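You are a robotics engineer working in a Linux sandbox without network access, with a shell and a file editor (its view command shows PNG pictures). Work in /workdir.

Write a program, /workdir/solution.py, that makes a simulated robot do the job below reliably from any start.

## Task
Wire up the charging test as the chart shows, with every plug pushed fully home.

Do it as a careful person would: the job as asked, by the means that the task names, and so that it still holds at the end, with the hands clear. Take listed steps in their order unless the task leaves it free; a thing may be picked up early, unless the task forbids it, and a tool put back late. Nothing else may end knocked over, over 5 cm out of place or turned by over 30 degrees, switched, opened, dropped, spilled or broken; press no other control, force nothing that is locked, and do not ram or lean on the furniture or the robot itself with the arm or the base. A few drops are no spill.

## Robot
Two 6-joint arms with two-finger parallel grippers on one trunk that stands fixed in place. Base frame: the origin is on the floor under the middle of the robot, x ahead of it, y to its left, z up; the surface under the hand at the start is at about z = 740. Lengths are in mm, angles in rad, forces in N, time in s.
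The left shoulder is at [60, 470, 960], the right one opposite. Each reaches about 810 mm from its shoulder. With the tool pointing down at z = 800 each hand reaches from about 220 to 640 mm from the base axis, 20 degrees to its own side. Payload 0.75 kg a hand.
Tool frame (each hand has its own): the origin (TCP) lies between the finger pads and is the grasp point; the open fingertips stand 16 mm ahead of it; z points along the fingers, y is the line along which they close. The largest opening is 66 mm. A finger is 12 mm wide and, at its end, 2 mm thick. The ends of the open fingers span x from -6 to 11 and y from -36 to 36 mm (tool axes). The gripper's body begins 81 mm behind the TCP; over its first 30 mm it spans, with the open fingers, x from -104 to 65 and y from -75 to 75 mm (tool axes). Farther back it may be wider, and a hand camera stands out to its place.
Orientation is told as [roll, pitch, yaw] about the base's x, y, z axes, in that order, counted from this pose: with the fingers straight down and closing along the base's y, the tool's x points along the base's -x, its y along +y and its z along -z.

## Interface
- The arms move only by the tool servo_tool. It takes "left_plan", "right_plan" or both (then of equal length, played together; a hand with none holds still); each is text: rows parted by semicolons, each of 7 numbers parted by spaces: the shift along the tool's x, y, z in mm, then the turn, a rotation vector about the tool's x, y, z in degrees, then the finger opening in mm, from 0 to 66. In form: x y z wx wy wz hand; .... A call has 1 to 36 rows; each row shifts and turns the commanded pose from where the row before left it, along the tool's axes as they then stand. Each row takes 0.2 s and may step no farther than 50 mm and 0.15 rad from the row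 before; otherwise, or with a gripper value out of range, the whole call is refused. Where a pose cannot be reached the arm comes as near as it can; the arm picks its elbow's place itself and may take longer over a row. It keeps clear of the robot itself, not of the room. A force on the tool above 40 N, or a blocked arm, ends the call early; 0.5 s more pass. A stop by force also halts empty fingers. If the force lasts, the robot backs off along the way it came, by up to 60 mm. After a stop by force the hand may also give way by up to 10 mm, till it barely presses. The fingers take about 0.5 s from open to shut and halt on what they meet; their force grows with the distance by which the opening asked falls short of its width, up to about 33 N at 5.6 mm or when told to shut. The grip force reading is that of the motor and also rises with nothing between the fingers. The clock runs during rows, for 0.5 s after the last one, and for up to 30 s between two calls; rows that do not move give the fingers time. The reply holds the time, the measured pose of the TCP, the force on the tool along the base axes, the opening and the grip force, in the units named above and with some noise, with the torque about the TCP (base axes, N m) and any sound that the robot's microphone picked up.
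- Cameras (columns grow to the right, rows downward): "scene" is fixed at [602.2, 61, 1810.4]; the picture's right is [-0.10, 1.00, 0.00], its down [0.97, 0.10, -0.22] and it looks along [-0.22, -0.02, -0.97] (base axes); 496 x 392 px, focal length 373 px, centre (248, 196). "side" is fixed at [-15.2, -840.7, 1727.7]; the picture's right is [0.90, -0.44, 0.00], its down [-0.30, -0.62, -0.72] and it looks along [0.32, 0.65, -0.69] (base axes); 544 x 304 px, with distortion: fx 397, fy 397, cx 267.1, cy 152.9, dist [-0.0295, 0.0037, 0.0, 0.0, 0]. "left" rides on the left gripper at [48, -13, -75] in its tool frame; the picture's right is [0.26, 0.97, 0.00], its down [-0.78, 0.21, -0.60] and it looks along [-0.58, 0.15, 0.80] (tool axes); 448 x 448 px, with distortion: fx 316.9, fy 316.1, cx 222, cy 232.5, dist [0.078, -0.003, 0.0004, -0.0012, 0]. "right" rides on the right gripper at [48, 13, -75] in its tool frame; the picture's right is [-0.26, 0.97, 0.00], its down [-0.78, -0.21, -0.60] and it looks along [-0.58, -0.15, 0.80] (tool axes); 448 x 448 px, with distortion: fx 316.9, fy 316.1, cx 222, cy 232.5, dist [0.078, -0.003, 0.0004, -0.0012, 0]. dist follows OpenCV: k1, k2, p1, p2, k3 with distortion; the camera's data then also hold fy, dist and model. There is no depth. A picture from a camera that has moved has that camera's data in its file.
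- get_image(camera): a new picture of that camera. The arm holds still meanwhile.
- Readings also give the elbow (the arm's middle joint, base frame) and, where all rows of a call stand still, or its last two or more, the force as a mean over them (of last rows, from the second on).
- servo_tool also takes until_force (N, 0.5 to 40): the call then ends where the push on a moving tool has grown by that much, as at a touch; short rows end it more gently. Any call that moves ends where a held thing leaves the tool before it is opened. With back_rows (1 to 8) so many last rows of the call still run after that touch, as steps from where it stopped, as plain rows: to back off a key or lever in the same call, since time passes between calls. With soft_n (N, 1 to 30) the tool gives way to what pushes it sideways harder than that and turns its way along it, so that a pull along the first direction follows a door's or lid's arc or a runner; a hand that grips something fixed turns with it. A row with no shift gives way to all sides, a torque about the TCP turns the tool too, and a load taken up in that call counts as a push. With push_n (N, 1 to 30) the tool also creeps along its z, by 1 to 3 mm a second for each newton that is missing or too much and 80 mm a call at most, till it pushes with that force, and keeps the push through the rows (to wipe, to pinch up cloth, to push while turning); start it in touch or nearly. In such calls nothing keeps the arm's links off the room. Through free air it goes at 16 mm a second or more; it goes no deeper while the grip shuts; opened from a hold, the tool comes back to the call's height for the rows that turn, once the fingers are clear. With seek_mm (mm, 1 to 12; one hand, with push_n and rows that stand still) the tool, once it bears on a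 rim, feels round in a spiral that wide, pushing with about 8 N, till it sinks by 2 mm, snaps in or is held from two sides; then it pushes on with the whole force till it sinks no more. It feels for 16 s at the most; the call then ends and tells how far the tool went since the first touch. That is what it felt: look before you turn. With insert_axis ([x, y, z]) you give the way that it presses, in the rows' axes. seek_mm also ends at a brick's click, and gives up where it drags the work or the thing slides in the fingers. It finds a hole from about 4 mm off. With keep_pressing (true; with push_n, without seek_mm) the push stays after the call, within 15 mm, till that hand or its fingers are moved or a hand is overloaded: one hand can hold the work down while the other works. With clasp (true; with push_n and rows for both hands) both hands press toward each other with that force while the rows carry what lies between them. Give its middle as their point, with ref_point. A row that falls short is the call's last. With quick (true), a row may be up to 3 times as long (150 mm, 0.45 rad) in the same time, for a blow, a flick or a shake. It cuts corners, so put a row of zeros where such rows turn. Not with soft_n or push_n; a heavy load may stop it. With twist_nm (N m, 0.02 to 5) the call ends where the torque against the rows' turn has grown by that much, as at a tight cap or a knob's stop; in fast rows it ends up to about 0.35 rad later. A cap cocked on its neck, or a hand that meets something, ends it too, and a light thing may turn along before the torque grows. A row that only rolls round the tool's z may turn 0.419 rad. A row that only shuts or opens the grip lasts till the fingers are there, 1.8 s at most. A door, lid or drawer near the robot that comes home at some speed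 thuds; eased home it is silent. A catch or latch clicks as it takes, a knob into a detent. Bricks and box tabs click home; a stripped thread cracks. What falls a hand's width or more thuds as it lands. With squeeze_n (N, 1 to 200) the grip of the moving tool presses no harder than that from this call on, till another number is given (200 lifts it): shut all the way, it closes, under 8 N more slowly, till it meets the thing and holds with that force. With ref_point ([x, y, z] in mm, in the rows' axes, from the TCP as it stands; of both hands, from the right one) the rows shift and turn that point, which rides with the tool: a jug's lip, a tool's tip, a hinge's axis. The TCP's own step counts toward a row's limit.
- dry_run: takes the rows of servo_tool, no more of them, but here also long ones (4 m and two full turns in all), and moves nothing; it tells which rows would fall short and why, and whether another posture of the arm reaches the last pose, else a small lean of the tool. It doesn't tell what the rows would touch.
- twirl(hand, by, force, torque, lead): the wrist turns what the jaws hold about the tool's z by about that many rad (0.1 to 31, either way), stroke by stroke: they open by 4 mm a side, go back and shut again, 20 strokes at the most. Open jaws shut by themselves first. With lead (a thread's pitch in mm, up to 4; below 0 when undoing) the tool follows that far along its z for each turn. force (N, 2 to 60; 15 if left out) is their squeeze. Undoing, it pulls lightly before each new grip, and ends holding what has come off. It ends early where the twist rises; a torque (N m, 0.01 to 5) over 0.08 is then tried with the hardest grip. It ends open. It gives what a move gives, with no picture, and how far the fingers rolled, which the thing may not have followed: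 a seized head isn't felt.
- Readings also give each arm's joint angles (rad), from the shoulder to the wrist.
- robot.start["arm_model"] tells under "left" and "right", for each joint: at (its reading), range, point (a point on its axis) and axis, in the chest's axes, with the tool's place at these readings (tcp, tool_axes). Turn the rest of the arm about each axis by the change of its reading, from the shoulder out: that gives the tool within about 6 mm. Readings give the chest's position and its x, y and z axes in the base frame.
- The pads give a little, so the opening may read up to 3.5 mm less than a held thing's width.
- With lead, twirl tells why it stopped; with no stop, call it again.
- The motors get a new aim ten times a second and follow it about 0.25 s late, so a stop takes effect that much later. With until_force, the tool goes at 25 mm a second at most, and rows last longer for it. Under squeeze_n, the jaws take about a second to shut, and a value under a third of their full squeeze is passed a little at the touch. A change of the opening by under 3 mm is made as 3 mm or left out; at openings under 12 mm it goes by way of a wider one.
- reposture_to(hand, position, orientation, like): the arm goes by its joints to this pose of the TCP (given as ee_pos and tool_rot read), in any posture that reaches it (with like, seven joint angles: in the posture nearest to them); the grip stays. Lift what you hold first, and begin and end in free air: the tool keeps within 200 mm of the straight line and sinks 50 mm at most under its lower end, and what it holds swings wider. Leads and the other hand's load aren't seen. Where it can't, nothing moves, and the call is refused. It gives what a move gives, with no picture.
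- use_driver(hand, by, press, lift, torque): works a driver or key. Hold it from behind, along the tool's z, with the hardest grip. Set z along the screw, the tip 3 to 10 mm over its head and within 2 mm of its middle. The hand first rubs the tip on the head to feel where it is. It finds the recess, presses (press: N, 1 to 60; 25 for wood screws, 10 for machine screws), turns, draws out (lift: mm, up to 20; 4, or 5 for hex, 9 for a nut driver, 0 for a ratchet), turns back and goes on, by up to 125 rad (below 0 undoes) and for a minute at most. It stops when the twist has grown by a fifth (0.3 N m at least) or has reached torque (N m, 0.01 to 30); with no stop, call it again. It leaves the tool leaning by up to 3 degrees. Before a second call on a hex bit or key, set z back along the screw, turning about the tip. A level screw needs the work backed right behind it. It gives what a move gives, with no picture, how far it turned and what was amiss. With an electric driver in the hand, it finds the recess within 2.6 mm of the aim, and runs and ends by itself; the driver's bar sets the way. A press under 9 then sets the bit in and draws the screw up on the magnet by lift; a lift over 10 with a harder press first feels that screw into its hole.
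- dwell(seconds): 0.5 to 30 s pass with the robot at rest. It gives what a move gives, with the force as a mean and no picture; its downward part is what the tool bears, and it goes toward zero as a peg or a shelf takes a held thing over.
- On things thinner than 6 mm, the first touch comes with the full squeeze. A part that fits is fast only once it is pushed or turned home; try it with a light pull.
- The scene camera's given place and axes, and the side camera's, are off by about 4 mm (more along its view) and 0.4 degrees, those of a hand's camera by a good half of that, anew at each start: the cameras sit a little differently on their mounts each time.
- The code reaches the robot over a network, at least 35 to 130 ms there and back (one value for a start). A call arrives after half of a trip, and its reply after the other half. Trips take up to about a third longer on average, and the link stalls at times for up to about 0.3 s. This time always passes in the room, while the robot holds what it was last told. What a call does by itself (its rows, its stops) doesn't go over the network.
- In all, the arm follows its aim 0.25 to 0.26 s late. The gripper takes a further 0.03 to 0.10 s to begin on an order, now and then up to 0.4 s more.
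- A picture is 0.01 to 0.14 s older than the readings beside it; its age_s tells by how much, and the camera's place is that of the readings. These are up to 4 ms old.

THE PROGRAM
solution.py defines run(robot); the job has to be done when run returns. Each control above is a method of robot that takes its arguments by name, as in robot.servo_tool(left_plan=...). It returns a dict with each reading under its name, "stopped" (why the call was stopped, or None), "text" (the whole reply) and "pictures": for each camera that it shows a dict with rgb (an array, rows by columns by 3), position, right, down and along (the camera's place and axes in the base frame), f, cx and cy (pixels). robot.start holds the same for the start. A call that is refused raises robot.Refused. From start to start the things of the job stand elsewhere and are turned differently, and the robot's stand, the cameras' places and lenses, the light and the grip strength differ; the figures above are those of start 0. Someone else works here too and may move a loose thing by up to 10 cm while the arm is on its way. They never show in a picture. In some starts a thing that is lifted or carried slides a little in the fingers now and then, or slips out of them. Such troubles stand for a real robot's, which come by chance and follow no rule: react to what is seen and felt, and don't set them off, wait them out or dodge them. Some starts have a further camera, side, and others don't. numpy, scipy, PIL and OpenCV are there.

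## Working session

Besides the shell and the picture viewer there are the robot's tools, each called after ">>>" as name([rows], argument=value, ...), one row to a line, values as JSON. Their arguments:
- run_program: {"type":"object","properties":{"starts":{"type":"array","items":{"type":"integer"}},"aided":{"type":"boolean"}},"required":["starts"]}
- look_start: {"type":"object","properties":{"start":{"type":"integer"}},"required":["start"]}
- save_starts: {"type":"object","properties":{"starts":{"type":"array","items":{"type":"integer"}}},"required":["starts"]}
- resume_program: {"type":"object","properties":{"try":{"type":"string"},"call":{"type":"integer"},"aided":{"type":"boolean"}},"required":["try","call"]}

Start 0 reads:
clock: 0.0
left_ee_pos: [384.0, 163.3, 977.6]
left_tool_rot: [0.016, 0.016, -0.005]
left_contact_force: [0.0, 0.4, 0.1]
left_wrist_torque: [-0.01, 0.01, 0.05]
left_width: 66.1
left_gripper_force: 0.0
left_joint angles: [0.757, 0.333, 0.0, 1.395, 0.0, 1.438, 0.752]
left_elbow: [171.9, 363.8, 1223.7]
right_ee_pos: [263.6, -117.7, 1069.3]
right_tool_rot: [-0.017, 0.01, 0.005]
right_contact_force: [0.0, 0.1, -1.5]
right_wrist_torque: [0.01, -0.03, -0.03]
right_width: 66.1
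right_gripper_force: 0.1
right_joint angles: [1.045, 0.178, 0.0, 1.311, 0.002, 1.672, 1.04]
right_elbow: [115.9, -373.1, 1244.8]
chest position: [-0.1, -0.1, 960.0]
chest axes: [[1.0, 0.0, 0.0], [0.0, 1.0, 0.0], [0.0, 0.0, 1.0]]
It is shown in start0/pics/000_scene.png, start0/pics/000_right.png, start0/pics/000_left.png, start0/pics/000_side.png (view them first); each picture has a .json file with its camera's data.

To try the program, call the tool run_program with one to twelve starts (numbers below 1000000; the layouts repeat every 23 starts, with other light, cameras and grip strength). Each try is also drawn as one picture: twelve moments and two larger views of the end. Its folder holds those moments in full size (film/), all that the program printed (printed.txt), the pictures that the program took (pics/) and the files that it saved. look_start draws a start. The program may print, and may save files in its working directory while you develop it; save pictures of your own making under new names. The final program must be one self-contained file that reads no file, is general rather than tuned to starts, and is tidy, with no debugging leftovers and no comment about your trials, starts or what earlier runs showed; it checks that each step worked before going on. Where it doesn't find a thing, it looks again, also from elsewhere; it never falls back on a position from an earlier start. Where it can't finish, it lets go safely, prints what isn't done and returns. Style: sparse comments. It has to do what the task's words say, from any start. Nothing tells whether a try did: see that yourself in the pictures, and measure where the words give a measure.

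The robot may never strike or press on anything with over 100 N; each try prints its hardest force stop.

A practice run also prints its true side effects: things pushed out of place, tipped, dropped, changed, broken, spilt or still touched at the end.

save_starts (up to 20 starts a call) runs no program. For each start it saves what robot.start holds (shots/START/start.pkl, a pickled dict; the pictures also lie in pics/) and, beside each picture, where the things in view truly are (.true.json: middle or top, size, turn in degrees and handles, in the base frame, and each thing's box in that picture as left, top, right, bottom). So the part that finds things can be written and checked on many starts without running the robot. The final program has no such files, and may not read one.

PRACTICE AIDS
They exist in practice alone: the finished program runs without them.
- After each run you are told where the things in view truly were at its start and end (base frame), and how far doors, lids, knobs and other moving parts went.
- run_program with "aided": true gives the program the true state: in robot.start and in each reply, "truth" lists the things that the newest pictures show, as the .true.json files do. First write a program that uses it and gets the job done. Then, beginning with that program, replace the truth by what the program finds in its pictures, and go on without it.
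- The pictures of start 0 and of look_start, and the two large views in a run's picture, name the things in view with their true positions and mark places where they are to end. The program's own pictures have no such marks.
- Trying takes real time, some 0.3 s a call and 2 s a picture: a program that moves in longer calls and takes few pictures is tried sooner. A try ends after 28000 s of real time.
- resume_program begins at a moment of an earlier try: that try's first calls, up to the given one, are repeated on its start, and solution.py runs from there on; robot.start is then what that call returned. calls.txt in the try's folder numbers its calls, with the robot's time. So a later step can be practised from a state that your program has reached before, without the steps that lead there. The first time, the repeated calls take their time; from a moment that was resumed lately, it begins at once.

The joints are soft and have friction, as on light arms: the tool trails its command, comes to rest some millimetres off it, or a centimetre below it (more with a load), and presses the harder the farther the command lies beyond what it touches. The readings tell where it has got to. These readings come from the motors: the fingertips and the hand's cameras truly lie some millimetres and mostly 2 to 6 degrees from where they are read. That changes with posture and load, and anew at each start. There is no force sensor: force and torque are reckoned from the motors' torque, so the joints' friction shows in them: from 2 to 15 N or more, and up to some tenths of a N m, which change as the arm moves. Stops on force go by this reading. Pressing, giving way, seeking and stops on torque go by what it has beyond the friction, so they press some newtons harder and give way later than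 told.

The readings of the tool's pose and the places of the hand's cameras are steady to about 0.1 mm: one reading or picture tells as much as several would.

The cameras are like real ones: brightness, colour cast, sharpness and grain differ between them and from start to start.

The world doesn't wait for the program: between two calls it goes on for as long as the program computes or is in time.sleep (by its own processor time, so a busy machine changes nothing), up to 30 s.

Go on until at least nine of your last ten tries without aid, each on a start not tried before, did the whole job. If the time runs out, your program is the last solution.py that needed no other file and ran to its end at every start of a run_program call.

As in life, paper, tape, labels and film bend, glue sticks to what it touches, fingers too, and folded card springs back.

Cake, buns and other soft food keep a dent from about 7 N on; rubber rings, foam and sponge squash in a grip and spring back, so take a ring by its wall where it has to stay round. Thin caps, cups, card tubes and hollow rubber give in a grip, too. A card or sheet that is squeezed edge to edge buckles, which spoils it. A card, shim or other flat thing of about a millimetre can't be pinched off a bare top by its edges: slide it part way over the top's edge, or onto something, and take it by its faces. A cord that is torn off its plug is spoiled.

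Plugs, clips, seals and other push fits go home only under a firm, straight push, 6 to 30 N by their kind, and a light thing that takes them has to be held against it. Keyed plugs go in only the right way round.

```bash
cd /workdir; ls -laR . | head -60; for f in start0/pics/*.json; do echo $f; cat $f; echo; done; nproc; free -g; python3 --version; pip list 2>/dev/null
```

```text
.:
total 16
drwxr-xr-x  4 agent agent 4096 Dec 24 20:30 .
drwxr-xr-x 22 root  root  4096 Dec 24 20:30 ..
drwxr-xr-x  2 agent agent 4096 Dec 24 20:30 pics
drwxr-xr-x  3 agent agent 4096 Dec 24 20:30 start0

./pics:
total 8
drwxr-xr-x 2 agent agent 4096 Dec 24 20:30 .
drwxr-xr-x 4 agent agent 4096 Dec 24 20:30 ..

./start0:
total 12
drwxr-xr-x 3 agent agent 4096 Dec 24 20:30 .
drwxr-xr-x 4 agent agent 4096 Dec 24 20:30 ..
drwxr-xr-x 2 agent agent 4096 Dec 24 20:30 pics

./start0/pics:
total 1188
drwxr-xr-x 2 agent agent   4096 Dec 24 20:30 .
drwxr-xr-x 3 agent agent   4096 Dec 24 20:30 ..
-rw-r--r-- 1 agent agent    271 Jan  1  1970 000_left.json
-rw-r--r-- 1 agent agent 274363 Jan  1  1970 000_left.png
-rw-r--r-- 1 agent agent    274 Jan  1  1970 000_right.json
-rw-r--r-- 1 agent agent 312776 Jan  1  1970 000_right.png
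-rw-r--r-- 1 agent agent    193 Jan  1  1970 000_scene.json
-rw-r--r-- 1 agent agent 329335 Jan  1  1970 000_scene.png
-rw-r--r-- 1 agent agent    269 Jan  1  1970 000_side.json
-rw-r--r-- 1 agent agent 269710 Jan  1  1970 000_side.png
start0/pics/000_left.json
{"position": [336.6, 149.5, 1052.9], "right": [-0.252, 0.9676, 0.0193], "down": [0.786, 0.1931, 0.5873], "along": [0.5646, 0.1632, -0.8091], "f": 316.9, "cx": 222.0, "cy": 232.5, "fy": 316.1, "dist": [0.078, -0.003, 0.0004, -0.0012, 0], "model": "radial", "age_s": 0.045}
start0/pics/000_right.json
{"position": [216.5, -104.3, 1145.9], "right": [0.2508, 0.9678, -0.019], "down": [0.7828, -0.1912, 0.5921], "along": [0.5695, -0.1633, -0.8056], "f": 316.9, "cx": 222.0, "cy": 232.5, "fy": 316.1, "dist": [0.078, -0.003, 0.0004, -0.0012, 0], "model": "radial", "age_s": 0.04}
start0/pics/000_scene.json
{"position": [602.2, 61.0, 1810.4], "right": [-0.0988, 0.9951, 0.0], "down": [0.9702, 0.0963, -0.2225], "along": [-0.2215, -0.022, -0.9749], "f": 372.8, "cx": 248.0, "cy": 196.0, "age_s": 0.07}
start0/pics/000_side.json
{"position": [-15.2, -840.7, 1727.7], "right": [0.8993, -0.4374, 0.0], "down": [-0.3016, -0.6199, -0.7244], "along": [0.3169, 0.6514, -0.6894], "f": 397.0, "cx": 267.1, "cy": 152.9, "fy": 397.0, "dist": [-0.0295, 0.0037, 0.0, 0.0, 0], "model": "radial", "age_s": 0.069}
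2
               total        used        free      shared  buff/cache   available
Mem:               3           0           3           0           0           3
Swap:              0           0           0
Python 3.13.15
```

View /workdir/start0/pics/000_scene.png

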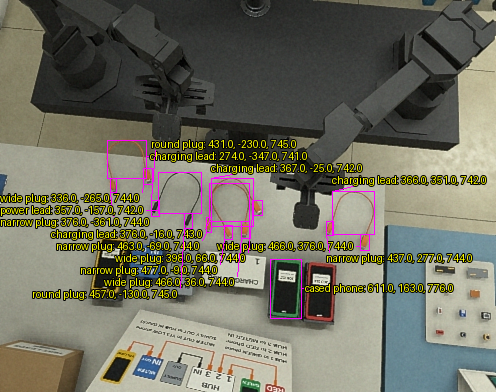

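View /workdir/start0/pics/000_right.png

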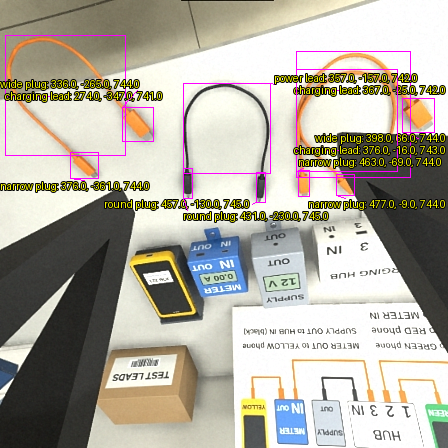

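View /workdir/start0/pics/000_left.png

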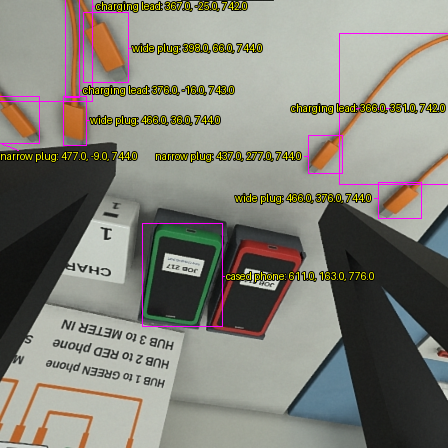

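View /workdir/start0/pics/000_side.png

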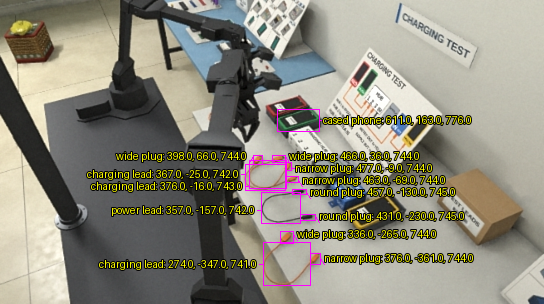

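>>> save_starts(starts=[0,1,2,3,4,5,6,7,8,9,10,11,12,13,14,15,16,17,18,19])

```text
shots/0: start.pkl, pics/000_scene.true.json, pics/000_right.true.json, pics/000_left.true.json, pics/000_side.true.json
shots/1: start.pkl, pics/000_scene.true.json, pics/000_right.true.json, pics/000_left.true.json, pics/000_side.true.json
shots/2: start.pkl, pics/000_scene.true.json, pics/000_right.true.json, pics/000_left.true.json, pics/000_side.true.json
shots/3: start.pkl, pics/000_scene.true.json, pics/000_right.true.json, pics/000_left.true.json, pics/000_side.true.json
shots/4: start.pkl, pics/000_scene.true.json, pics/000_right.true.json, pics/000_left.true.json, pics/000_side.true.json
shots/5: start.pkl, pics/000_scene.true.json, pics/000_right.true.json, pics/000_left.true.json, pics/000_side.true.json
shots/6: start.pkl, pics/000_scene.true.json, pics/000_right.true.json, pics/000_left.true.json, pics/000_side.true.json
shots/7: start.pkl, pics/000_scene.true.json, pics/000_right.true.json, pics/000_left.true.json, pics/000_side.true.json
shots/8: start.pkl, pics/000_scene.true.json, pics/000_right.true.json, pics/000_left.true.json, pics/000_side.true.json
shots/9: start.pkl, pics/000_scene.true.json, pics/000_right.true.json, pics/000_left.true.json, pics/000_side.true.json
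shots/10: start.pkl, pics/000_scene.true.json, pics/000_right.true.json, pics/000_left.true.json, pics/000_side.true.json
shots/11: start.pkl, pics/000_scene.true.json, pics/000_right.true.json, pics/000_left.true.json, pics/000_side.true.json
shots/12: start.pkl, pics/000_scene.true.json, pics/000_right.true.json, pics/000_left.true.json, pics/000_side.true.json
shots/13: start.pkl, pics/000_scene.true.json, pics/000_right.true.json, pics/000_left.true.json, pics/000_side.true.json
shots/14: start.pkl, pics/000_scene.true.json, pics/000_right.true.json, pics/000_left.true.json, pics/000_side.true.json
shots/15: start.pkl, pics/000_scene.true.json, pics/000_right.true.json, pics/000_left.true.json, pics/000_side.true.json
shots/16: start.pkl, pics/000_scene.true.json, pics/000_right.true.json, pics/000_left.true.json, pics/000_side.true.json
shots/17: start.pkl, pics/000_scene.true.json, pics/000_right.true.json, pics/000_left.true.json, pics/000_side.true.json
shots/18: start.pkl, pics/000_scene.true.json, pics/000_right.true.json, pics/000_left.true.json, pics/000_side.true.json
shots/19: start.pkl, pics/000_scene.true.json, pics/000_right.true.json, pics/000_left.true.json, pics/000_side.true.json
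```

```bash
cd /workdir; ls -la shots/0 shots/0/pics; cat shots/0/pics/*.true.json; python3 -c "
import pickle
d=pickle.load(open('shots/0/start.pkl','rb'))
for k,v in d.items():
    if k=='pictures':
        for c,p in v.items(): print(c,{a:(b if a!='rgb' else b.shape) for a,b in p.items()})
    else: print(k,repr(v))
"; python3 -c "
import cv2,scipy,numpy,PIL; print(cv2.__version__,scipy.__version__,numpy.__version__,PIL.__version__)"; python3 -c "import mujoco" ; python3 -c "import matplotlib"; python3 -c "import torch"; python3 -c "import sklearn"; which gcc g++ cc
```

```text
shots/0:
total 2248
drwxr-xr-x  3 agent agent    4096 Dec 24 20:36 .
drwxr-xr-x 22 agent agent    4096 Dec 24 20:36 ..
drwxr-xr-x  2 agent agent    4096 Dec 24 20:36 pics
-rw-r--r--  1 agent agent 2289009 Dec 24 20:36 start.pkl

shots/0/pics:
total 1188
drwxr-xr-x 2 agent agent   4096 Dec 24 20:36 .
drwxr-xr-x 3 agent agent   4096 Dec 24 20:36 ..
-rw-r--r-- 1 agent agent    271 Jan  1  1970 000_left.json
-rw-r--r-- 1 agent agent 269720 Jan  1  1970 000_left.png
-rw-r--r-- 1 agent agent   2730 Jan  1  1970 000_left.true.json
-rw-r--r-- 1 agent agent    274 Jan  1  1970 000_right.json
-rw-r--r-- 1 agent agent 314547 Jan  1  1970 000_right.png
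-rw-r--r-- 1 agent agent   2795 Jan  1  1970 000_right.true.json
-rw-r--r-- 1 agent agent    193 Jan  1  1970 000_scene.json
-rw-r--r-- 1 agent agent 325709 Jan  1  1970 000_scene.png
-rw-r--r-- 1 agent agent   2949 Jan  1  1970 000_scene.true.json
-rw-r--r-- 1 agent agent    269 Jan  1  1970 000_side.json
-rw-r--r-- 1 agent agent 261020 Jan  1  1970 000_side.png
-rw-r--r-- 1 agent agent   2862 Jan  1  1970 000_side.true.json
{"time_s": 0.0, "things": [{"name": "charging lead", "centre": [366.0, 351.0, 742.0], "corners": [[324.0, 326.0, 742.0], [415.0, 283.0, 744.0], [442.0, 384.0, 744.0], [347.0, 395.0, 742.0]], "top_z": 744.0, "box": [339, 33, 460, 184]}, {"name": "wide plug", "centre": [466.0, 376.0, 744.0], "size": [17.0, 9.0, 39.0], "yaw": -106.0, "tilt": 90, "foot_top_z": [740.0, 749.0], "box": [378, 182, 421, 218]}, {"name": "narrow plug", "centre": [437.0, 277.0, 744.0], "size": [13.0, 8.0, 34.0], "yaw": -106.0, "tilt": 90, "foot_top_z": [740.0, 748.0], "box": [308, 135, 342, 173]}, {"name": "charging lead", "centre": [367.0, -25.0, 742.0], "corners": [[315.0, -19.0, 742.0], [373.0, -69.0, 742.0], [459.0, -23.0, 744.0], [377.0, 52.0, 744.0]], "top_z": 744.0, "box": [-20, -8, 92, 101]}, {"name": "wide plug", "centre": [398.0, 66.0, 744.0], "size": [17.0, 9.0, 39.0], "yaw": -56.0, "tilt": 90, "foot_top_z": [740.0, 749.0], "box": [83, 12, 128, 82]}, {"name": "narrow plug", "centre": [477.0, -9.0, 744.0], "size": [13.0, 8.0, 34.0], "yaw": -54.0, "tilt": 90, "foot_top_z": [740.0, 748.0], "box": [-3, 96, 39, 143]}, {"name": "charging lead", "centre": [376.0, -16.0, 743.0], "corners": [[350.0, 24.0, 742.0], [342.0, -52.0, 745.0], [441.0, -70.0, 744.0], [441.0, 37.0, 744.0]], "top_z": 746.0, "box": [65, -4, 79, 97]}, {"name": "wide plug", "centre": [466.0, 36.0, 744.0],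 "size": [17.0, 9.0, 39.0], "yaw": -92.0, "tilt": 90, "foot_top_z": [740.0, 749.0], "box": [63, 96, 86, 145]}, {"name": "narrow plug", "centre": [463.0, -69.0, 744.0], "size": [13.0, 8.0, 34.0], "yaw": -88.0, "tilt": 90, "foot_top_z": [740.0, 748.0]}, {"name": "charging lead", "centre": [274.0, -347.0, 741.0], "corners": [[231.0, -325.0, 738.0], [257.0, -393.0, 741.0], [355.0, -370.0, 744.0], [313.0, -274.0, 744.0]], "top_z": 744.0}, {"name": "wide plug", "centre": [336.0, -265.0, 744.0], "size": [17.0, 9.0, 39.0], "yaw": -68.0, "tilt": 90, "foot_top_z": [740.0, 749.0]}, {"name": "narrow plug", "centre": [376.0, -361.0, 744.0], "size": [13.0, 8.0, 34.0], "yaw": -68.0, "tilt": 90, "foot_top_z": [740.0, 748.0]}, {"name": "power lead", "centre": [357.0, -157.0, 742.0], "corners": [[315.0, -182.0, 742.0], [406.0, -224.0, 745.0], [433.0, -123.0, 745.0], [338.0, -113.0, 742.0]], "top_z": 745.0}, {"name": "round plug", "centre": [457.0, -130.0, 745.0], "size": [11.0, 11.0, 40.0], "yaw": -105.0, "tilt": 90, "foot_top_z": [740.0, 751.0]}, {"name": "round plug", "centre": [431.0, -230.0, 745.0], "size": [11.0, 11.0, 40.0], "yaw": -105.0, "tilt": 90, "foot_top_z": [740.0, 751.0]}, {"name": "cased phone", "centre": [611.0, 163.0, 776.0], "size": [72.0, 148.0, 14.0], "yaw": -90.0, "tilt": 0, "foot_top_z": [769.0, 783.0], "box": [142, 223, 222, 326]}]}{"time_s": 0.0, "things": [{"name": "charging lead", "centre": [366.0, 351.0, 742.0], "corners": [[324.0, 326.0, 742.0], [415.0, 283.0, 744.0], [442.0, 384.0, 744.0], [347.0, 395.0, 742.0]], "top_z": 744.0}, {"name": "wide plug", "centre": [466.0, 376.0, 744.0], "size": [17.0, 9.0, 39.0], "yaw": -106.0, "tilt": 90, "foot_top_z": [740.0, 749.0]}, {"name": "narrow plug", "centre": [437.0, 277.0, 744.0], "size": [13.0, 8.0, 34.0], "yaw": -106.0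, "tilt": 90, "foot_top_z": [740.0, 748.0]}, {"name": "charging lead", "centre": [367.0, -25.0, 742.0], "corners": [[315.0, -19.0, 742.0], [373.0, -69.0, 742.0], [459.0, -23.0, 744.0], [377.0, 52.0, 744.0]], "top_z": 744.0, "box": [296, 51, 410, 177]}, {"name": "wide plug", "centre": [398.0, 66.0, 744.0], "size": [17.0, 9.0, 39.0], "yaw": -56.0, "tilt": 90, "foot_top_z": [740.0, 749.0], "box": [402, 98, 434, 132]}, {"name": "narrow plug", "centre": [477.0, -9.0, 744.0], "size": [13.0, 8.0, 34.0], "yaw": -54.0, "tilt": 90, "foot_top_z": [740.0, 748.0], "box": [336, 174, 354, 195]}, {"name": "charging lead", "centre": [376.0, -16.0, 743.0], "corners": [[350.0, 24.0, 742.0], [342.0, -52.0, 745.0], [441.0, -70.0, 744.0], [441.0, 37.0, 744.0]], "top_z": 746.0, "box": [296, 69, 397, 171]}, {"name": "wide plug", "centre": [466.0, 36.0, 744.0], "size": [17.0, 9.0, 39.0], "yaw": -92.0, "tilt": 90, "foot_top_z": [740.0, 749.0]}, {"name": "narrow plug", "centre": [463.0, -69.0, 744.0], "size": [13.0, 8.0, 34.0], "yaw": -88.0, "tilt": 90, "foot_top_z": [740.0, 748.0], "box": [298, 170, 309, 196]}, {"name": "charging lead", "centre": [274.0, -347.0, 741.0], "corners": [[231.0, -325.0, 738.0], [257.0, -393.0, 741.0], [355.0, -370.0, 744.0], [313.0, -274.0, 744.0]], "top_z": 744.0, "box": [5, 35, 125, 155]}, {"name": "wide plug", "centre": [336.0, -265.0, 744.0], "size": [17.0, 9.0, 39.0], "yaw": -68.0, "tilt": 90, "foot_top_z": [740.0, 749.0], "box": [122, 107, 153, 141]}, {"name": "narrow plug", "centre": [376.0, -361.0, 744.0], "size": [13.0, 8.0, 34.0], "yaw": -68.0, "tilt": 90, "foot_top_z": [740.0, 748.0], "box": [70, 152, 98, 178]}, {"name": "power lead", "centre": [357.0, -157.0, 742.0], "corners": [[315.0, -182.0, 742.0], [406.0, -224.0, 745.0], [433.0, -123.0, 745.0], [338.0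, -113.0, 742.0]], "top_z": 745.0, "box": [183, 83, 270, 173]}, {"name": "round plug", "centre": [457.0, -130.0, 745.0], "size": [11.0, 11.0, 40.0], "yaw": -105.0, "tilt": 90, "foot_top_z": [740.0, 751.0], "box": [256, 172, 265, 202]}, {"name": "round plug", "centre": [431.0, -230.0, 745.0], "size": [11.0, 11.0, 40.0], "yaw": -105.0, "tilt": 90, "foot_top_z": [740.0, 751.0], "box": [183, 168, 192, 198]}, {"name": "cased phone", "centre": [611.0, 163.0, 776.0], "size": [72.0, 148.0, 14.0], "yaw": -90.0, "tilt": 0, "foot_top_z": [769.0, 783.0]}]}{"time_s": 0.0, "things": [{"name": "charging lead", "centre": [366.0, 351.0, 742.0], "corners": [[324.0, 326.0, 742.0], [415.0, 283.0, 744.0], [442.0, 384.0, 744.0], [347.0, 395.0, 742.0]], "top_z": 744.0, "box": [332, 191, 374, 234]}, {"name": "wide plug", "centre": [466.0, 376.0, 744.0], "size": [17.0, 9.0, 39.0], "yaw": -106.0, "tilt": 90, "foot_top_z": [740.0, 749.0], "box": [360, 234, 369, 250]}, {"name": "narrow plug", "centre": [437.0, 277.0, 744.0], "size": [13.0, 8.0, 34.0], "yaw": -106.0, "tilt": 90, "foot_top_z": [740.0, 748.0], "box": [326, 221, 333, 235]}, {"name": "charging lead", "centre": [367.0, -25.0, 742.0], "corners": [[315.0, -19.0, 742.0], [373.0, -69.0, 742.0], [459.0, -23.0, 744.0], [377.0, 52.0, 744.0]], "top_z": 744.0, "box": [211, 178, 253, 226]}, {"name": "wide plug", "centre": [398.0, 66.0, 744.0], "size": [17.0, 9.0, 39.0], "yaw": -56.0, "tilt": 90, "foot_top_z": [740.0, 749.0], "box": [252, 200, 262, 215]}, {"name": "narrow plug", "centre": [477.0, -9.0, 744.0], "size": [13.0, 8.0, 34.0], "yaw": -54.0, "tilt": 90, "foot_top_z": [740.0, 748.0], "box": [224, 225, 232, 239]}, {"name": "charging lead", "centre": [376.0, -16.0, 743.0], "corners": [[350.0, 24.0, 742.0], [342.0, -52.0, 745.0], [441.0, -70.0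, 744.0], [441.0, 37.0, 744.0]], "top_z": 746.0, "box": [209, 183, 249, 221]}, {"name": "wide plug", "centre": [466.0, 36.0, 744.0], "size": [17.0, 9.0, 39.0], "yaw": -92.0, "tilt": 90, "foot_top_z": [740.0, 749.0], "box": [241, 221, 249, 238]}, {"name": "narrow plug", "centre": [463.0, -69.0, 744.0], "size": [13.0, 8.0, 34.0], "yaw": -88.0, "tilt": 90, "foot_top_z": [740.0, 748.0], "box": [206, 217, 211, 232]}, {"name": "charging lead", "centre": [274.0, -347.0, 741.0], "corners": [[231.0, -325.0, 738.0], [257.0, -393.0, 741.0], [355.0, -370.0, 744.0], [313.0, -274.0, 744.0]], "top_z": 744.0, "box": [107, 140, 146, 178]}, {"name": "wide plug", "centre": [336.0, -265.0, 744.0], "size": [17.0, 9.0, 39.0], "yaw": -68.0, "tilt": 90, "foot_top_z": [740.0, 749.0], "box": [143, 168, 152, 184]}, {"name": "narrow plug", "centre": [376.0, -361.0, 744.0], "size": [13.0, 8.0, 34.0], "yaw": -68.0, "tilt": 90, "foot_top_z": [740.0, 748.0], "box": [110, 178, 116, 192]}, {"name": "power lead", "centre": [357.0, -157.0, 742.0], "corners": [[315.0, -182.0, 742.0], [406.0, -224.0, 745.0], [433.0, -123.0, 745.0], [338.0, -113.0, 742.0]], "top_z": 745.0, "box": [158, 172, 201, 213]}, {"name": "round plug", "centre": [457.0, -130.0, 745.0], "size": [11.0, 11.0, 40.0], "yaw": -105.0, "tilt": 90, "foot_top_z": [740.0, 751.0], "box": [184, 213, 192, 228]}, {"name": "round plug", "centre": [431.0, -230.0, 745.0], "size": [11.0, 11.0, 40.0], "yaw": -105.0, "tilt": 90, "foot_top_z": [740.0, 751.0], "box": [151, 200, 159, 216]}, {"name": "cased phone", "centre": [611.0, 163.0, 776.0], "size": [72.0, 148.0, 14.0], "yaw": -90.0, "tilt": 0, "foot_top_z": [769.0, 783.0], "box": [270, 259, 301, 318]}]}{"time_s": 0.0, "things": [{"name": "charging lead", "centre": [366.0, 351.0, 742.0], "corners": [[324.0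, 326.0, 742.0], [415.0, 283.0, 744.0], [442.0, 384.0, 744.0], [347.0, 395.0, 742.0]], "top_z": 744.0}, {"name": "wide plug", "centre": [466.0, 376.0, 744.0], "size": [17.0, 9.0, 39.0], "yaw": -106.0, "tilt": 90, "foot_top_z": [740.0, 749.0]}, {"name": "narrow plug", "centre": [437.0, 277.0, 744.0], "size": [13.0, 8.0, 34.0], "yaw": -106.0, "tilt": 90, "foot_top_z": [740.0, 748.0]}, {"name": "charging lead", "centre": [367.0, -25.0, 742.0], "corners": [[315.0, -19.0, 742.0], [373.0, -69.0, 742.0], [459.0, -23.0, 744.0], [377.0, 52.0, 744.0]], "top_z": 744.0, "box": [245, 164, 285, 190]}, {"name": "wide plug", "centre": [398.0, 66.0, 744.0], "size": [17.0, 9.0, 39.0], "yaw": -56.0, "tilt": 90, "foot_top_z": [740.0, 749.0], "box": [253, 155, 262, 164]}, {"name": "narrow plug", "centre": [477.0, -9.0, 744.0], "size": [13.0, 8.0, 34.0], "yaw": -54.0, "tilt": 90, "foot_top_z": [740.0, 748.0], "box": [285, 162, 291, 170]}, {"name": "charging lead", "centre": [376.0, -16.0, 743.0], "corners": [[350.0, 24.0, 742.0], [342.0, -52.0, 745.0], [441.0, -70.0, 744.0], [441.0, 37.0, 744.0]], "top_z": 746.0, "box": [249, 160, 286, 188]}, {"name": "wide plug", "centre": [466.0, 36.0, 744.0], "size": [17.0, 9.0, 39.0], "yaw": -92.0, "tilt": 90, "foot_top_z": [740.0, 749.0], "box": [272, 155, 285, 162]}, {"name": "narrow plug", "centre": [463.0, -69.0, 744.0], "size": [13.0, 8.0, 34.0], "yaw": -88.0, "tilt": 90, "foot_top_z": [740.0, 748.0], "box": [286, 176, 298, 182]}, {"name": "charging lead", "centre": [274.0, -347.0, 741.0], "corners": [[231.0, -325.0, 738.0], [257.0, -393.0, 741.0], [355.0, -370.0, 744.0], [313.0, -274.0, 744.0]], "top_z": 744.0, "box": [263, 242, 310, 285]}, {"name": "wide plug", "centre": [336.0, -265.0, 744.0], "size": [17.0, 9.0, 39.0], "yaw": -68.0, "tilt": 90, "foot_top_z":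 [740.0, 749.0], "box": [280, 231, 293, 243]}, {"name": "narrow plug", "centre": [376.0, -361.0, 744.0], "size": [13.0, 8.0, 34.0], "yaw": -68.0, "tilt": 90, "foot_top_z": [740.0, 748.0], "box": [310, 253, 320, 264]}, {"name": "power lead", "centre": [357.0, -157.0, 742.0], "corners": [[315.0, -182.0, 742.0], [406.0, -224.0, 745.0], [433.0, -123.0, 745.0], [338.0, -113.0, 742.0]], "top_z": 745.0, "box": [261, 192, 300, 223]}, {"name": "round plug", "centre": [457.0, -130.0, 745.0], "size": [11.0, 11.0, 40.0], "yaw": -105.0, "tilt": 90, "foot_top_z": [740.0, 751.0], "box": [292, 189, 306, 194]}, {"name": "round plug", "centre": [431.0, -230.0, 745.0], "size": [11.0, 11.0, 40.0], "yaw": -105.0, "tilt": 90, "foot_top_z": [740.0, 751.0], "box": [300, 214, 315, 220]}, {"name": "cased phone", "centre": [611.0, 163.0, 776.0], "size": [72.0, 148.0, 14.0], "yaw": -90.0, "tilt": 0, "foot_top_z": [769.0, 783.0], "box": [277, 109, 319, 131]}]}stopped None
text 'clock: 0.0\nleft_ee_pos: [384.0, 163.3, 977.6]\nleft_tool_rot: [0.016, 0.016, -0.005]\nleft_contact_force: [0.0, 0.4, 0.1]\nleft_wrist_torque: [-0.01, 0.01, 0.05]\nleft_width: 66.1\nleft_gripper_force: 0.0\nleft_joint angles: [0.757, 0.333, 0.0, 1.395, 0.0, 1.438, 0.752]\nleft_elbow: [171.9, 363.8, 1223.7]\nright_ee_pos: [263.6, -117.7, 1069.3]\nright_tool_rot: [-0.017, 0.01, 0.005]\nright_contact_force: [0.0, 0.1, -1.5]\nright_wrist_torque: [0.01, -0.03, -0.03]\nright_width: 66.1\nright_gripper_force: 0.1\nright_joint angles: [1.045, 0.178, 0.0, 1.311, 0.002, 1.672, 1.04]\nright_elbow: [115.9, -373.1, 1244.8]\nchest position: [-0.1, -0.1, 960.0]\nchest axes: [[1.0, 0.0, 0.0], [0.0, 1.0, 0.0], [0.0, 0.0, 1.0]]'
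clock 0.0
left_ee_pos [384.0, 163.3, 977.6]
left_tool_rot [0.016, 0.016, -0.005]
left_contact_force [0.0, 0.4, 0.1]
left_wrist_torque [-0.01, 0.01, 0.05]
left_width 66.1
left_gripper_force 0.0
left_joint angles [0.757, 0.333, 0.0, 1.395, 0.0, 1.438, 0.752]
left_elbow [171.9, 363.8, 1223.7]
right_ee_pos [263.6, -117.7, 1069.3]
right_tool_rot [-0.017, 0.01, 0.005]
right_contact_force [0.0, 0.1, -1.5]
right_wrist_torque [0.01, -0.03, -0.03]
right_width 66.1
right_gripper_force 0.1
right_joint angles [1.045, 0.178, 0.0, 1.311, 0.002, 1.672, 1.04]
right_elbow [115.9, -373.1, 1244.8]
chest position [-0.1, -0.1, 960.0]
chest axes [[1.0, 0.0, 0.0], [0.0, 1.0, 0.0], [0.0, 0.0, 1.0]]
scene {'position': array([ 602.2,   61. , 1810.4]), 'right': array([-0.0988,  0.9951,  0.    ]), 'down': array([ 0.9702,  0.0963, -0.2225]), 'along': array([-0.2215, -0.022 , -0.9749]), 'f': 372.8, 'cx': 248.0, 'cy': 196.0, 'age_s': 0.07, 'rgb': (392, 496, 3)}
right {'position': array([ 216.5, -104.3, 1145.9]), 'right': array([ 0.2508,  0.9678, -0.019 ]), 'down': array([ 0.7828, -0.1912,  0.5921]), 'along': array([ 0.5695, -0.1633, -0.8056]), 'f': 316.9, 'cx': 222.0, 'cy': 232.5, 'fy': 316.1, 'dist': array([ 0.078 , -0.003 ,  0.0004, -0.0012,  0.    ]), 'model': 'radial', 'age_s': 0.04, 'rgb': (448, 448, 3)}
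left {'position': array([ 336.6,  149.5, 1052.9]), 'right': array([-0.252 ,  0.9676,  0.0193]), 'down': array([0.786 , 0.1931, 0.5873]), 'along': array([ 0.5646,  0.1632, -0.8091]), 'f': 316.9, 'cx': 222.0, 'cy': 232.5, 'fy': 316.1, 'dist': array([ 0.078 , -0.003 ,  0.0004, -0.0012,  0.    ]), 'model': 'radial', 'age_s': 0.045, 'rgb': (448, 448, 3)}
side {'position': array([ -15.2, -840.7, 1727.7]), 'right': array([ 0.8993, -0.4374,  0.    ]), 'down': array([-0.3016, -0.6199, -0.7244]), 'along': array([ 0.3169,  0.6514, -0.6894]), 'f': 397.0, 'cx': 267.1, 'cy': 152.9, 'fy': 397.0, 'dist': array([-0.0295,  0.0037,  0.    ,  0.    ,  0.    ]), 'model': 'radial', 'age_s': 0.069, 'rgb': (304, 544, 3)}
arm_model {'left': {'at': [0.75817, 0.33301, 0.0, 1.39434, 0.0, 1.43745, 0.75259], 'range': [[-3.05433, 3.05433], [-1.81514, 1.22173], [0.0, 0.0], [0.03491, 3.10669], [-3.05433, 3.05433], [-1.8326, 2.19911], [-3.05433, 3.05433]], 'point': [[60.0, 470.0, -48.0], [60.0, 470.0, 0.0], [60.0, 470.0, 0.0], [172.1, 363.9, 264.1], [315.5, 228.0, 232.9], [387.2, 160.1, 217.3], [385.4, 161.8, 112.6]], 'axis': [[0.0, 0.0, -1.0], [0.6876, 0.7261, 0.0], [0.0, 0.0, 0.0], [0.6876, 0.7261, 0.0], [-0.7172, 0.6792, 0.1559], [0.6876, 0.7261, -0.0001], [0.0169, -0.0159, 0.9997]], 'slides': [False, False, False, False, False, False, False], 'tcp': [383.9, 163.3, 17.6], 'tool_axes': [[-0.9999, 0.0047, 0.0162], [0.005, 0.9999, 0.0159], [-0.0161, 0.0159, -0.9997]]}, 'right': {'at': [1.04615, 0.1782, 0.0, 1.31127, 0.0014, 1.67255, 1.04074], 'range': [[-3.05433, 3.05433], [-1.81514, 1.22173], [0.0, 0.0], [0.03491, 3.10669], [-3.05433, 3.05433], [-1.8326, 2.19911], [-3.05433, 3.05433]], 'point': [[60.0, -470.0, -48.0], [60.0, -470.0, 0.0], [60.0, -470.0, 0.0], [116.0, -373.3, 284.7], [215.9, -200.7, 301.0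], [265.8, -114.5, 309.1], [264.6, -116.2, 204.4]], 'axis': [[0.0, 0.0, 1.0], [-0.8655, 0.5009, 0.0], [0.0, 0.0, 0.0], [-0.8655, 0.5009, 0.0], [0.4993, 0.8626, 0.0813], [-0.8655, 0.5008, 0.0013], [-0.0113, -0.0169, -0.9998]], 'slides': [False, False, False, False, False, False, False], 'tcp': [263.6, -117.8, 109.4], 'tool_axes': [[-0.9999, -0.0047, 0.0106], [-0.0049, 0.9998, -0.0169], [-0.0105, -0.0169, -0.9998]]}}
4.12.0 1.16.1 2.3.5 12.3.0Traceback (most recent call last):
  File "<string>", line 1, in <module>
    import matplotlib
ModuleNotFoundError: No module named 'matplotlib'
Traceback (most recent call last):
  File "<string>", line 1, in <module>
    import torch
ModuleNotFoundError: No module named 'torch'
Traceback (most recent call last):
  File "<string>", line 1, in <module>
    import sklearn
ModuleNotFoundError: No module named 'sklearn'
which: no gcc in (/usr/local/sbin:/usr/local/bin:/usr/sbin:/usr/bin:/sbin:/bin)
which: no g++ in (/usr/local/sbin:/usr/local/bin:/usr/sbin:/usr/bin:/sbin:/bin)
which: no cc in (/usr/local/sbin:/usr/local/bin:/usr/sbin:/usr/bin:/sbin:/bin)
```

>>> save_starts(starts=[20,21,22,23,24,25,26,27,28,29,30,31,32,33,34,35,36,37,38,39])

```text
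shots/20: start.pkl, pics/000_scene.true.json, pics/000_right.true.json, pics/000_left.true.json, pics/000_side.true.json
shots/21: start.pkl, pics/000_scene.true.json, pics/000_right.true.json, pics/000_left.true.json, pics/000_side.true.json
shots/22: start.pkl, pics/000_scene.true.json, pics/000_right.true.json, pics/000_left.true.json, pics/000_side.true.json
shots/23: start.pkl, pics/000_scene.true.json, pics/000_right.true.json, pics/000_left.true.json, pics/000_side.true.json
shots/24: start.pkl, pics/000_scene.true.json, pics/000_right.true.json, pics/000_left.true.json, pics/000_side.true.json
shots/25: start.pkl, pics/000_scene.true.json, pics/000_right.true.json, pics/000_left.true.json, pics/000_side.true.json
shots/26: start.pkl, pics/000_scene.true.json, pics/000_right.true.json, pics/000_left.true.json, pics/000_side.true.json
shots/27: start.pkl, pics/000_scene.true.json, pics/000_right.true.json, pics/000_left.true.json, pics/000_side.true.json
shots/28: start.pkl, pics/000_scene.true.json, pics/000_right.true.json, pics/000_left.true.json, pics/000_side.true.json
shots/29: start.pkl, pics/000_scene.true.json, pics/000_right.true.json, pics/000_left.true.json, pics/000_side.true.json
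shots/30: start.pkl, pics/000_scene.true.json, pics/000_right.true.json, pics/000_left.true.json, pics/000_side.true.json
shots/31: start.pkl, pics/000_scene.true.json, pics/000_right.true.json, pics/000_left.true.json, pics/000_side.true.json
shots/32: start.pkl, pics/000_scene.true.json, pics/000_right.true.json, pics/000_left.true.json, pics/000_side.true.json
shots/33: start.pkl, pics/000_scene.true.json, pics/000_right.true.json, pics/000_left.true.json, pics/000_side.true.json
shots/34: start.pkl, pics/000_scene.true.json, pics/000_right.true.json, pics/000_left.true.json, pics/000_side.true.json
shots/35: start.pkl, pics/000_scene.true.json, pics/000_right.true.json, pics/000_left.true.json, pics/000_side.true.json
shots/36: start.pkl, pics/000_scene.true.json, pics/000_right.true.json, pics/000_left.true.json, pics/000_side.true.json
shots/37: start.pkl, pics/000_scene.true.json, pics/000_right.true.json, pics/000_left.true.json, pics/000_side.true.json
shots/38: start.pkl, pics/000_scene.true.json, pics/000_right.true.json, pics/000_left.true.json, pics/000_side.true.json
shots/39: start.pkl, pics/000_scene.true.json, pics/000_right.true.json, pics/000_left.true.json, pics/000_side.true.json
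```

```bash
cd /workdir; mkdir -p v; cat > mont.py <<'EOF'
import sys,cv2,numpy as np
def mont(files,out,cols=3,scale=1.0,crop=None,labels=None):
    ims=[]
    for i,f in enumerate(files):
        im=cv2.imread(f) if isinstance(f,str) else f.copy()
        if im is None: im=np.zeros((100,100,3),np.uint8)
        if crop: im=im[crop[1]:crop[3],crop[0]:crop[2]]
        im=cv2.resize(im,None,fx=scale,fy=scale,interpolation=cv2.INTER_CUBIC if scale>1 else cv2.INTER_AREA)
        lab=labels[i] if labels else (f[-28:] if isinstance(f,str) else str(i))
        cv2.putText(im,lab,(3,12),0,0.42,(0,0,0),3);cv2.putText(im,lab,(3,12),0,0.42,(0,255,255),1)
        ims.append(im)
    h=max(i.shape[0] for i in ims);w=max(i.shape[1] for i in ims)
    rows=(len(ims)+cols-1)//cols
    M=np.zeros((rows*h,cols*w,3),np.uint8)
    for k,im in enumerate(ims):
        r,c=divmod(k,cols);M[r*h:r*h+im.shape[0],c*w:c*w+im.shape[1]]=im
    cv2.imwrite(out,M)
if __name__=='__main__':
    out=sys.argv[1];cols=int(sys.argv[2]);sc=float(sys.argv[3])
    mont(sys.argv[4:],out,cols,sc)
EOF
python3 mont.py v/a.png 2 2 shots/0/pics/000_{scene,right,left,side}.png
python3 mont.py v/b.png 4 1 shots/{1,2,3,4,5,6,7,8,9,10,11,12}/pics/000_scene.png
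python3 mont.py v/c.png 4 1 shots/{13,14,15,16,17,18,19,20,21,22,23,24}/pics/000_scene.png
```

```text
(no output)
```

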